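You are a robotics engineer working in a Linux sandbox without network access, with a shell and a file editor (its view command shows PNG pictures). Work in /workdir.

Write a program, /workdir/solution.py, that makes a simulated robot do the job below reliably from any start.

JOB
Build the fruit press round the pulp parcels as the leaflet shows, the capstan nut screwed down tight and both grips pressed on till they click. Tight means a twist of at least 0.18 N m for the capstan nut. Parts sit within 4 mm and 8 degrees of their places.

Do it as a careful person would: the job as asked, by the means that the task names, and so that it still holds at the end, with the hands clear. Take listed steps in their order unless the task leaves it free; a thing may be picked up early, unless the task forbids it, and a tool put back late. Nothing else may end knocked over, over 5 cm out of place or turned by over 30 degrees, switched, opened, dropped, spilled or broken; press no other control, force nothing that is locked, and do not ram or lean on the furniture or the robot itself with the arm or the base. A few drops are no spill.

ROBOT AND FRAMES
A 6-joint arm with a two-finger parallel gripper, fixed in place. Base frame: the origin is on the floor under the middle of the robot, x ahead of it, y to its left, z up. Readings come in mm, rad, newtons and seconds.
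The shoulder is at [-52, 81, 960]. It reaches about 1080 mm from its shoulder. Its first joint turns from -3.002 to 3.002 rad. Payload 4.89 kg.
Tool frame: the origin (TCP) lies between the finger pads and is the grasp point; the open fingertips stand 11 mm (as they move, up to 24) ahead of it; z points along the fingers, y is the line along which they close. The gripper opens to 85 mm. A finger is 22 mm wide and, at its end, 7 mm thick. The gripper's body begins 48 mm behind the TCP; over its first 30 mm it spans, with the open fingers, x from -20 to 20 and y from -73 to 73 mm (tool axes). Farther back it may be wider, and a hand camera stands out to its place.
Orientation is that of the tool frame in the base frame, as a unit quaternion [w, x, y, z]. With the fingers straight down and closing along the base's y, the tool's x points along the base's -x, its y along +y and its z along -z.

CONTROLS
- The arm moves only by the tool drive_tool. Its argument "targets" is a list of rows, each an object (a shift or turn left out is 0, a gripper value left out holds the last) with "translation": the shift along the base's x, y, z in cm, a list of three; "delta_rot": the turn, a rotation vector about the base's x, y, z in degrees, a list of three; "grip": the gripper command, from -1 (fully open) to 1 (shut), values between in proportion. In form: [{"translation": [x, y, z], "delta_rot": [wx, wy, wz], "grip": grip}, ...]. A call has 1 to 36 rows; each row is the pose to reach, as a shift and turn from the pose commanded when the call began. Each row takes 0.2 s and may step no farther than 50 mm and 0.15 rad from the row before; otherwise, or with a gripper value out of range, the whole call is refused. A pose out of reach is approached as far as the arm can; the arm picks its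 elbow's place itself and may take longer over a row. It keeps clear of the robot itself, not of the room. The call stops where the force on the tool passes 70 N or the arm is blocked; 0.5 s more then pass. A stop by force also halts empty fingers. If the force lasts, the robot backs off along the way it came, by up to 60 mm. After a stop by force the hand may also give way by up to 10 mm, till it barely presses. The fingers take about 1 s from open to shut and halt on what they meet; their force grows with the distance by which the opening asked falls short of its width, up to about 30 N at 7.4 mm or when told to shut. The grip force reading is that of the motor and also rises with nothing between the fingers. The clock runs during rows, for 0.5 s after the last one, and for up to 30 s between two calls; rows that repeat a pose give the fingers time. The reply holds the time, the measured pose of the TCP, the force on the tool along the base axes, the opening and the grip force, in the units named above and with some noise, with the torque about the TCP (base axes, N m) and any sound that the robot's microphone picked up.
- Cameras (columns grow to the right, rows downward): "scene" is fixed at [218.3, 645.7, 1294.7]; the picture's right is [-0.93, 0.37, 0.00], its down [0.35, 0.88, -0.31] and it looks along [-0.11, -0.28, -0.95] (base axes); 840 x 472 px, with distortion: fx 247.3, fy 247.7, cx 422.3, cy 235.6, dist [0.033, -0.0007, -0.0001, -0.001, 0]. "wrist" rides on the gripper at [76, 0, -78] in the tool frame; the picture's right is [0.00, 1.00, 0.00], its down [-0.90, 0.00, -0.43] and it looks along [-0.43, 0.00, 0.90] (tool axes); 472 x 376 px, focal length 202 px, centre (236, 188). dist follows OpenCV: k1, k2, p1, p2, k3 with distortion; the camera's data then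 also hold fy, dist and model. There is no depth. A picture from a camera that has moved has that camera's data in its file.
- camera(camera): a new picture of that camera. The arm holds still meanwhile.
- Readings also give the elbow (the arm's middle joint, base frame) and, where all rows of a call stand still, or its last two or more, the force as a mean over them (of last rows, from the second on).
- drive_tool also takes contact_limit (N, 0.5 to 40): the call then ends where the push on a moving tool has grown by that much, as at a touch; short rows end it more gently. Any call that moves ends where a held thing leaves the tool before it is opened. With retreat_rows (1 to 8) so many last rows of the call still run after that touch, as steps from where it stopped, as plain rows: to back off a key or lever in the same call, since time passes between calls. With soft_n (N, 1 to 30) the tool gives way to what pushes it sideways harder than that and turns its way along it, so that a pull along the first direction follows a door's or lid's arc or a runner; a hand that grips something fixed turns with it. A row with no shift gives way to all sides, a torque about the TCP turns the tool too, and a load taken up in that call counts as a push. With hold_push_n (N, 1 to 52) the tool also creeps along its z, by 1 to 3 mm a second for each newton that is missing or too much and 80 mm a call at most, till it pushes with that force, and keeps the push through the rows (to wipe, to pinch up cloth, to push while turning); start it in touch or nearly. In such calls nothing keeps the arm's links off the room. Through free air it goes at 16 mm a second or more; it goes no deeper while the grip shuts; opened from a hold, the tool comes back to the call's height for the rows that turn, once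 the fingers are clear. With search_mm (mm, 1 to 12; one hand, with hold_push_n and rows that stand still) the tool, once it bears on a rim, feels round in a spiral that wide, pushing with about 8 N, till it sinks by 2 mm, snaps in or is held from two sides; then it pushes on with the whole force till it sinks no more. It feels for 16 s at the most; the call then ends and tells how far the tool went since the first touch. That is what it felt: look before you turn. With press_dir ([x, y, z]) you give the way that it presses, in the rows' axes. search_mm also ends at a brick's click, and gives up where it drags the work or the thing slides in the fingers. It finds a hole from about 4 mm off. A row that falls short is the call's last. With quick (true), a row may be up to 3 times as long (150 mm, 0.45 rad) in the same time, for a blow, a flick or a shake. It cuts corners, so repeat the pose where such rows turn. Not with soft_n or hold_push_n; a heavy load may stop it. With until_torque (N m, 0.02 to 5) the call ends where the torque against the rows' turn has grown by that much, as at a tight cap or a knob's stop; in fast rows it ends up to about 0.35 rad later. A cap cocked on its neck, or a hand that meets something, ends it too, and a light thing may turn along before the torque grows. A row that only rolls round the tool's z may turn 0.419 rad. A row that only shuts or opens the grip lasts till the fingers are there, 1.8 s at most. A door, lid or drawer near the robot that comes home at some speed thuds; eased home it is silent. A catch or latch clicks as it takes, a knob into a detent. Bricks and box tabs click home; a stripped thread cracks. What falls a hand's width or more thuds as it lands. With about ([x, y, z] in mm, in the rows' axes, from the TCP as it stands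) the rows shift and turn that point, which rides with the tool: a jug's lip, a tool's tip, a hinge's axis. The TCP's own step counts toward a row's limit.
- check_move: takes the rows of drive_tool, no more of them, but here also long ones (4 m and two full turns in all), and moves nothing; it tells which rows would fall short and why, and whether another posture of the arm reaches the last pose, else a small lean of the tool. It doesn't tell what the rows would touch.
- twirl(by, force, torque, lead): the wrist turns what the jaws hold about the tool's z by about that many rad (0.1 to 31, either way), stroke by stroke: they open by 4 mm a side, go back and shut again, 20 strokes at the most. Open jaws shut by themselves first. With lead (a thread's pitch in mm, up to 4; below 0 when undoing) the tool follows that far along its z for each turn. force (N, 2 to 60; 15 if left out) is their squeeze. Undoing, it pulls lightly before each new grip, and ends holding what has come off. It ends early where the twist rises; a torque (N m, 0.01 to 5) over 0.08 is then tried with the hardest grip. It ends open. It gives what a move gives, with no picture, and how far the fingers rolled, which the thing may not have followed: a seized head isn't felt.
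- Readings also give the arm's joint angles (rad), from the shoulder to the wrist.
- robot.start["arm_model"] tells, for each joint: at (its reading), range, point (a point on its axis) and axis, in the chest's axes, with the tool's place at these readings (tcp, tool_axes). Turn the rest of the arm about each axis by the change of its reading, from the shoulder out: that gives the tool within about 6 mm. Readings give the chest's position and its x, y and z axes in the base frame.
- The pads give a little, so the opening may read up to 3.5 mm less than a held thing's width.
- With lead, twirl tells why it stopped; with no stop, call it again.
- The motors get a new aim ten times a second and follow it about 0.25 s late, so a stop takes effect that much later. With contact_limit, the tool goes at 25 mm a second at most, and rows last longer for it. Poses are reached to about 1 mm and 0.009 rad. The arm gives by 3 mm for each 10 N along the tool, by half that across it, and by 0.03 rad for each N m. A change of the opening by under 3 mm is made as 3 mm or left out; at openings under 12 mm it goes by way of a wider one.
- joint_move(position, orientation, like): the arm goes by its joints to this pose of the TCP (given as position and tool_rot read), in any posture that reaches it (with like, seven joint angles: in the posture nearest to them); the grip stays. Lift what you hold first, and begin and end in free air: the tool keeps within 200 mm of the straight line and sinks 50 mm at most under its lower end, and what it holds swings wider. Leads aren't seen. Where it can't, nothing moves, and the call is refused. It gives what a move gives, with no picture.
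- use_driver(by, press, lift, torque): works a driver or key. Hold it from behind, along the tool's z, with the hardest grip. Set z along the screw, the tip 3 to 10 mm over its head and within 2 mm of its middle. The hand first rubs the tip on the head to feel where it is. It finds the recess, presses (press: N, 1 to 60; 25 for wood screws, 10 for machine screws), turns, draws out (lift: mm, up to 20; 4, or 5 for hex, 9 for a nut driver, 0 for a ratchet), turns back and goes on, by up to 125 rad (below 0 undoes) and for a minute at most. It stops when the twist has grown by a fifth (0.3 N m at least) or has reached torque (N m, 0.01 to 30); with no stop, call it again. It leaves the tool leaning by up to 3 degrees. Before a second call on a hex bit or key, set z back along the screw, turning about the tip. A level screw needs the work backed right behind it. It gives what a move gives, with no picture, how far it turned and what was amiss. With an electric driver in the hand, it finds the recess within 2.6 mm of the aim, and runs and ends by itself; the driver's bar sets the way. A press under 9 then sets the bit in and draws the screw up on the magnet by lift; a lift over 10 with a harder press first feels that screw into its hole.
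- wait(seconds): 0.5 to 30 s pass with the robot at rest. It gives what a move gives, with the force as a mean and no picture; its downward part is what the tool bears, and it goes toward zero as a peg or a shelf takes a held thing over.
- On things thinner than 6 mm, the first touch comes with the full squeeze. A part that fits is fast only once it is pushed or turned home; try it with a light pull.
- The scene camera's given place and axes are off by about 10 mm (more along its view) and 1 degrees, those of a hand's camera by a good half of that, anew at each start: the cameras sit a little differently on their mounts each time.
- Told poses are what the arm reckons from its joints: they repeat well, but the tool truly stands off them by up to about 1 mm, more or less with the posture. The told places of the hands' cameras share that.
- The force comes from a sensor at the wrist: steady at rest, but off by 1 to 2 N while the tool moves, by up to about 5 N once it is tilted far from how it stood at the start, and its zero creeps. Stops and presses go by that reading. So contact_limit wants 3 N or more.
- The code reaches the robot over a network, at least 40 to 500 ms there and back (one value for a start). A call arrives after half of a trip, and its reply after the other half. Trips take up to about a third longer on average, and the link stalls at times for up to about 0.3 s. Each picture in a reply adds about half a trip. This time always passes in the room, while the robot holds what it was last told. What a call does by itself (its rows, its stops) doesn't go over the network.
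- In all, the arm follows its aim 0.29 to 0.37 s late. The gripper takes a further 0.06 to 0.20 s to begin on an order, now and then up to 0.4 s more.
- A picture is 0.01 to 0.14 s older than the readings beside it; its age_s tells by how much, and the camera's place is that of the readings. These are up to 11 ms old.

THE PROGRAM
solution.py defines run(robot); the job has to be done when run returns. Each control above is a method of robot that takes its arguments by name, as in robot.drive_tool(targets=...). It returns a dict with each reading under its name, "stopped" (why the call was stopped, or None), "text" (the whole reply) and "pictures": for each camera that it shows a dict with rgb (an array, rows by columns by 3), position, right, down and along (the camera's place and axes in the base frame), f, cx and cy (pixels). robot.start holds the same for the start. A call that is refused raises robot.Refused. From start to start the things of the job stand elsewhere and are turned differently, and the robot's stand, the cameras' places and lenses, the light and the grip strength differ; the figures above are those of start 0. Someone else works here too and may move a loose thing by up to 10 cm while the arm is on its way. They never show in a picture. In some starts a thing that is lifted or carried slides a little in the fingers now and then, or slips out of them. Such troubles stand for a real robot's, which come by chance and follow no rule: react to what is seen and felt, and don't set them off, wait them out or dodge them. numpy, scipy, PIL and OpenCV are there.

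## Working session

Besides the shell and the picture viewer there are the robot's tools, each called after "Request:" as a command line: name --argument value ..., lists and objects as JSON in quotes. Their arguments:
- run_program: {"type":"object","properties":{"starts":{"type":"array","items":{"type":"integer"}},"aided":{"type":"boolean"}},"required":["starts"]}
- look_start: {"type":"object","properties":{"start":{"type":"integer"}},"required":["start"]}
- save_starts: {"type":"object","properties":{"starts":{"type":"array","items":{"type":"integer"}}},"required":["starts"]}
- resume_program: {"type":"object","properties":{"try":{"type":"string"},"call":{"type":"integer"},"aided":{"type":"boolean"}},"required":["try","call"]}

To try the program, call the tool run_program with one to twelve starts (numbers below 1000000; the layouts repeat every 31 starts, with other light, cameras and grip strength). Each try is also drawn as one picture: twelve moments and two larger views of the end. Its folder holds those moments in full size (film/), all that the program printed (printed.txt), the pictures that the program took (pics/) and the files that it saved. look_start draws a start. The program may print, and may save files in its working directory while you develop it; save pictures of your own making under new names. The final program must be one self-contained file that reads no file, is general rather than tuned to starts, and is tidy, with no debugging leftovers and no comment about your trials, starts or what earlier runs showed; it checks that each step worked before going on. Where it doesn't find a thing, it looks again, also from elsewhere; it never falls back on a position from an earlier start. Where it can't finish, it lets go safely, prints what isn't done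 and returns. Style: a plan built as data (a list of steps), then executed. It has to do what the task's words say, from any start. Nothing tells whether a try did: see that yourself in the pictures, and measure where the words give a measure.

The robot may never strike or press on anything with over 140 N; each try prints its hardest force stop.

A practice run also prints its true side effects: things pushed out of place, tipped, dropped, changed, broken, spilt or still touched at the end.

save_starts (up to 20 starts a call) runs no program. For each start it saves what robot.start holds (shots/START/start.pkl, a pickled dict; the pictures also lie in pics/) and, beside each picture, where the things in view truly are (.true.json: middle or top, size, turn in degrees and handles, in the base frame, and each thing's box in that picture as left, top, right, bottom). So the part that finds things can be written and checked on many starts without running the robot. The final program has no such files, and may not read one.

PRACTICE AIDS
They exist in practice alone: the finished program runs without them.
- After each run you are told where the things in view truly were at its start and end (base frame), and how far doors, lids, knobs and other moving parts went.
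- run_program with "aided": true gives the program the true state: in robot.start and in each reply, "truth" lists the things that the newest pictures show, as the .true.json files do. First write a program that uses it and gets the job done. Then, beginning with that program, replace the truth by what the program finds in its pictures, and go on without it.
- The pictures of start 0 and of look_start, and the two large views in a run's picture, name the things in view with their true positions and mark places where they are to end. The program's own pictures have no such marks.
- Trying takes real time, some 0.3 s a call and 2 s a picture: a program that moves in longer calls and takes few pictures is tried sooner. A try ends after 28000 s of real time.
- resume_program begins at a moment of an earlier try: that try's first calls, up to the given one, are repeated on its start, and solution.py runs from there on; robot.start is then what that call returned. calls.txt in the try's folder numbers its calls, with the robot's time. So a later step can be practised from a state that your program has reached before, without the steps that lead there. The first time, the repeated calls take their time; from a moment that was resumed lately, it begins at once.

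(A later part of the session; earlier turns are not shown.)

View /workdir/v/ta.png

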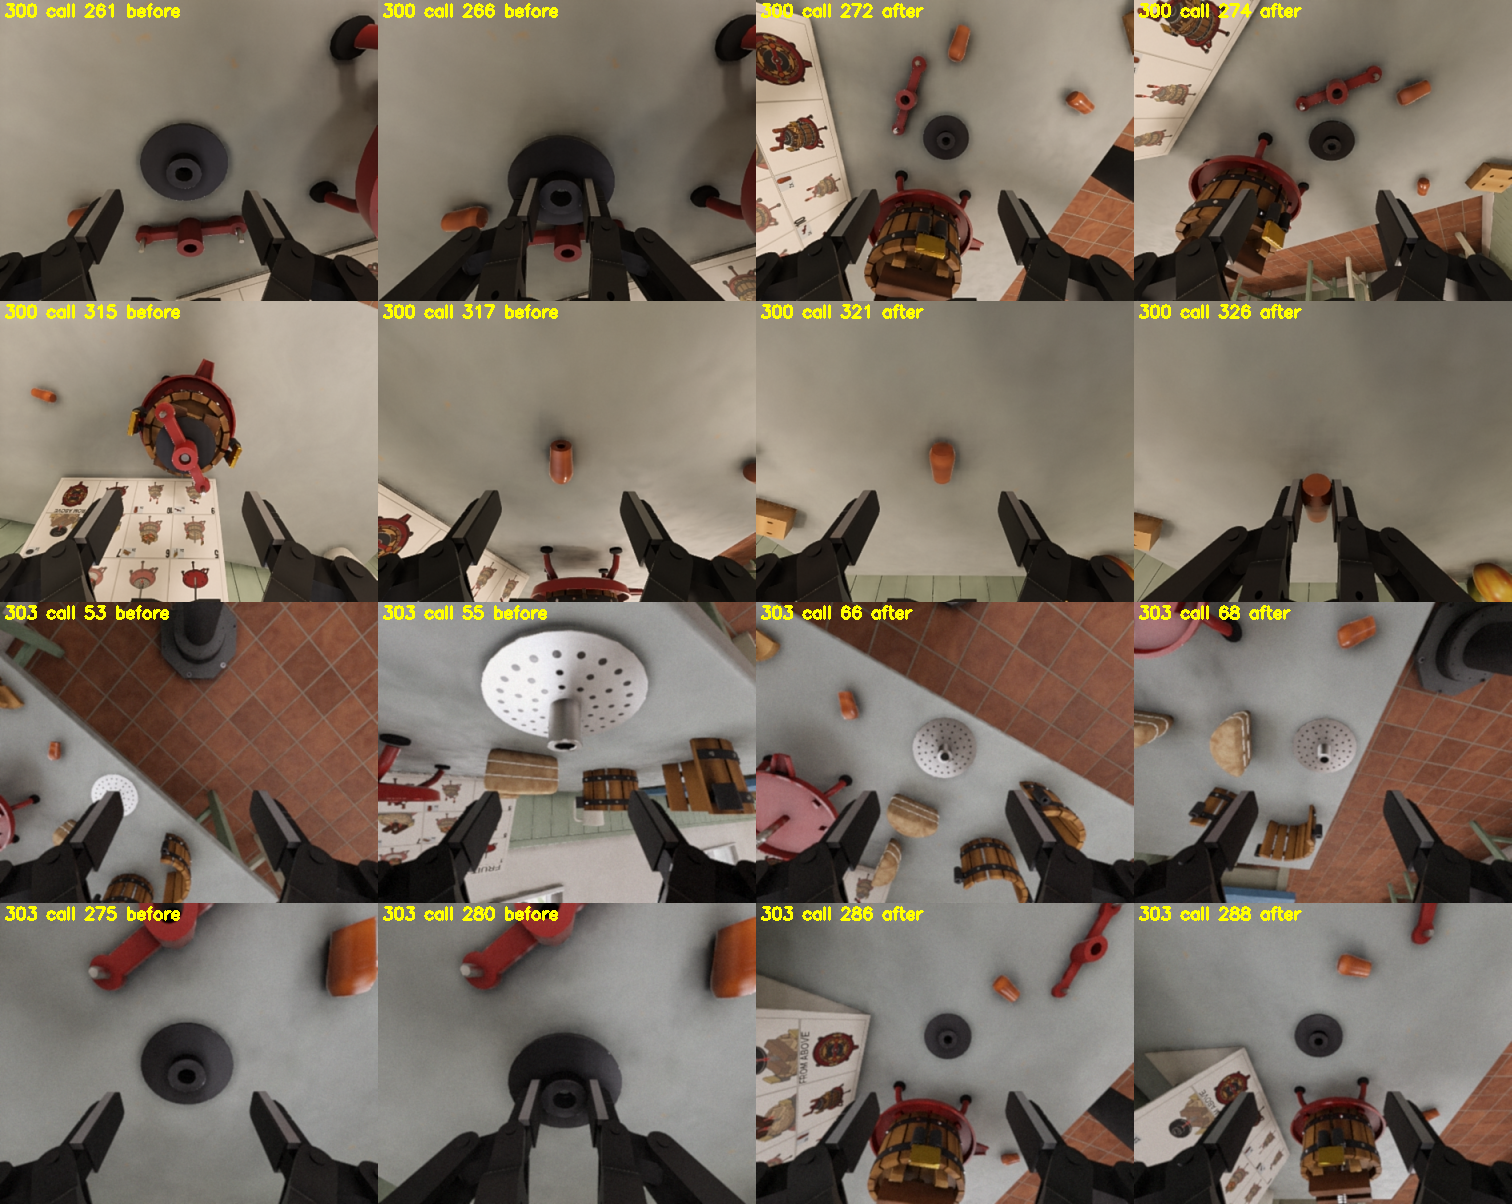

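View /workdir/v/tb.png

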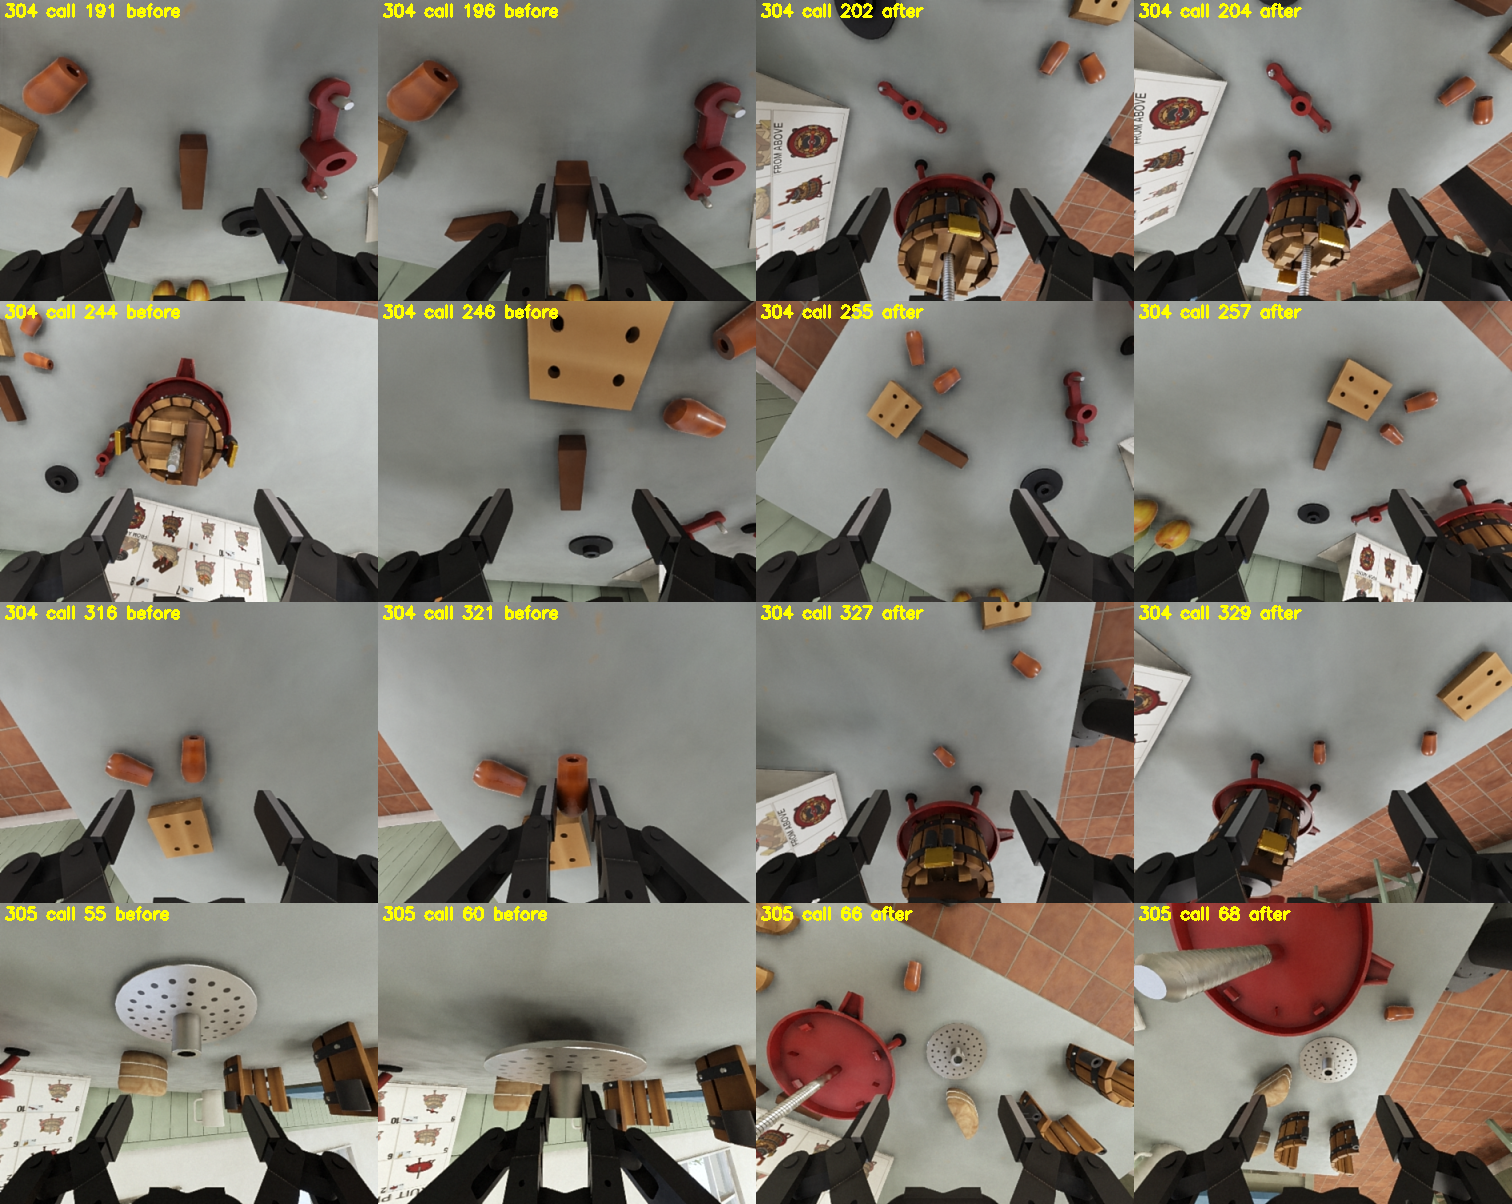

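View /workdir/v/tc.png

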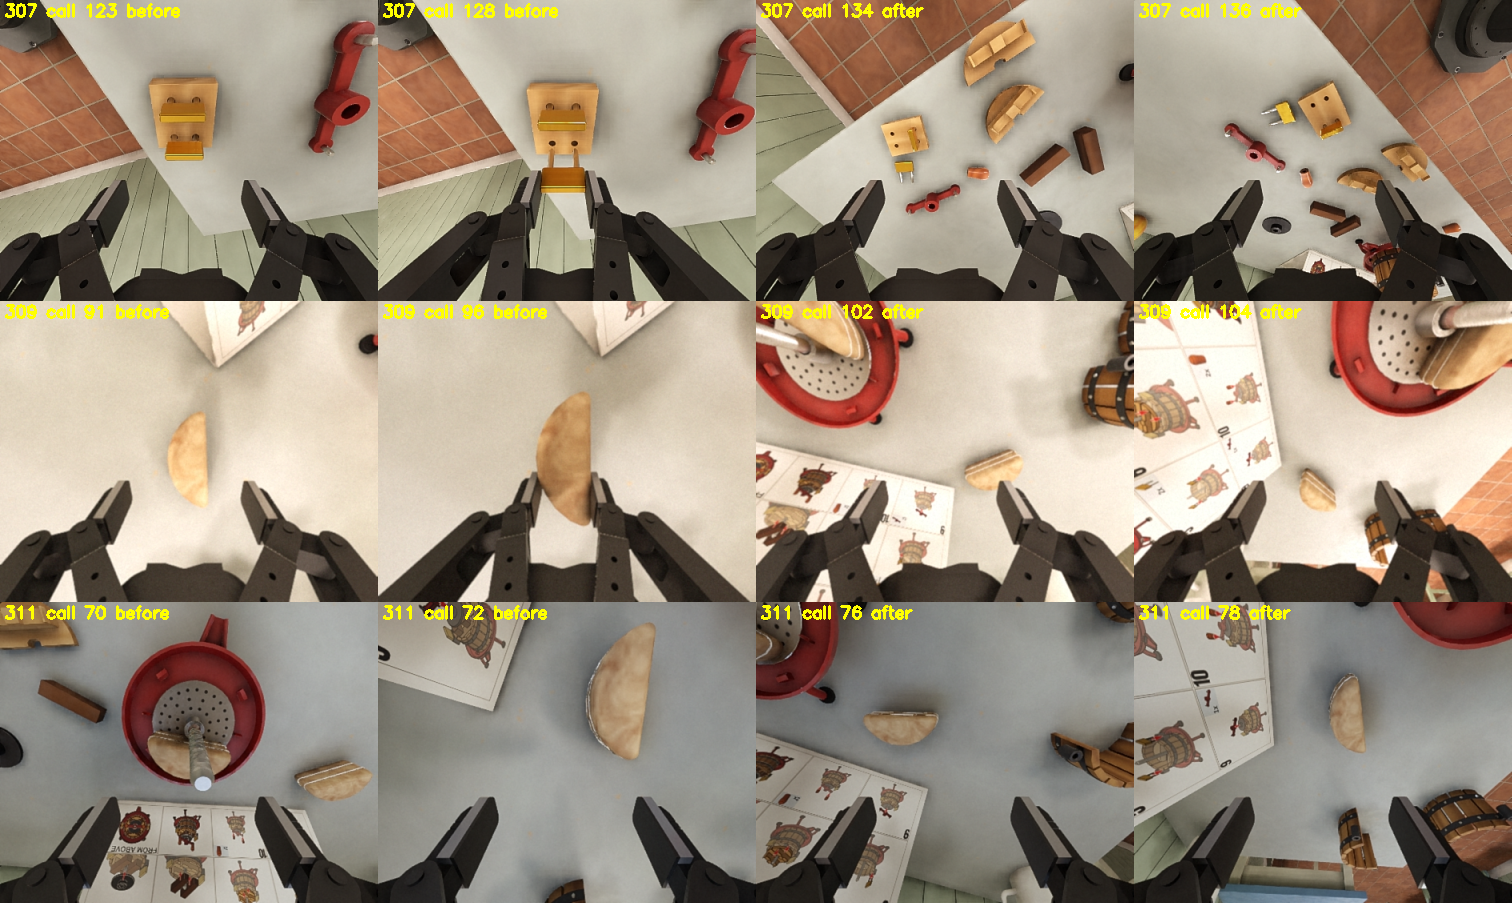

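```bash
cd /workdir && cmp solution.py runs/052_start311/solution.py && echo "identical to the tested file"; grep -nE '^(import|from) ' solution.py; grep -niE '\b(trial|practice|debug|earlier run|start [0-9]|truth|todo)\b|open\(|imwrite|sleep' solution.py; grep -n 'print(' solution.py; cat runs/052_*/printed.txt | sort | uniq -c
```

```text
identical to the tested file
2:import itertools
3:import re
4:from collections import Counter, namedtuple
5:from functools import cached_property, lru_cache
7:import cv2
8:import numpy as np
9:from numpy.linalg import inv as inverse
10:from scipy.spatial import ConvexHull, QhullError, cKDTree
11:from scipy.spatial.transform import Rotation
2368:            print("Stopped:", trouble)
2369:            print("Not done:", "; ".join(step[0] for step in PLAN[number:]))
2371:    print("The press is built.")
     12 The press is built.
```

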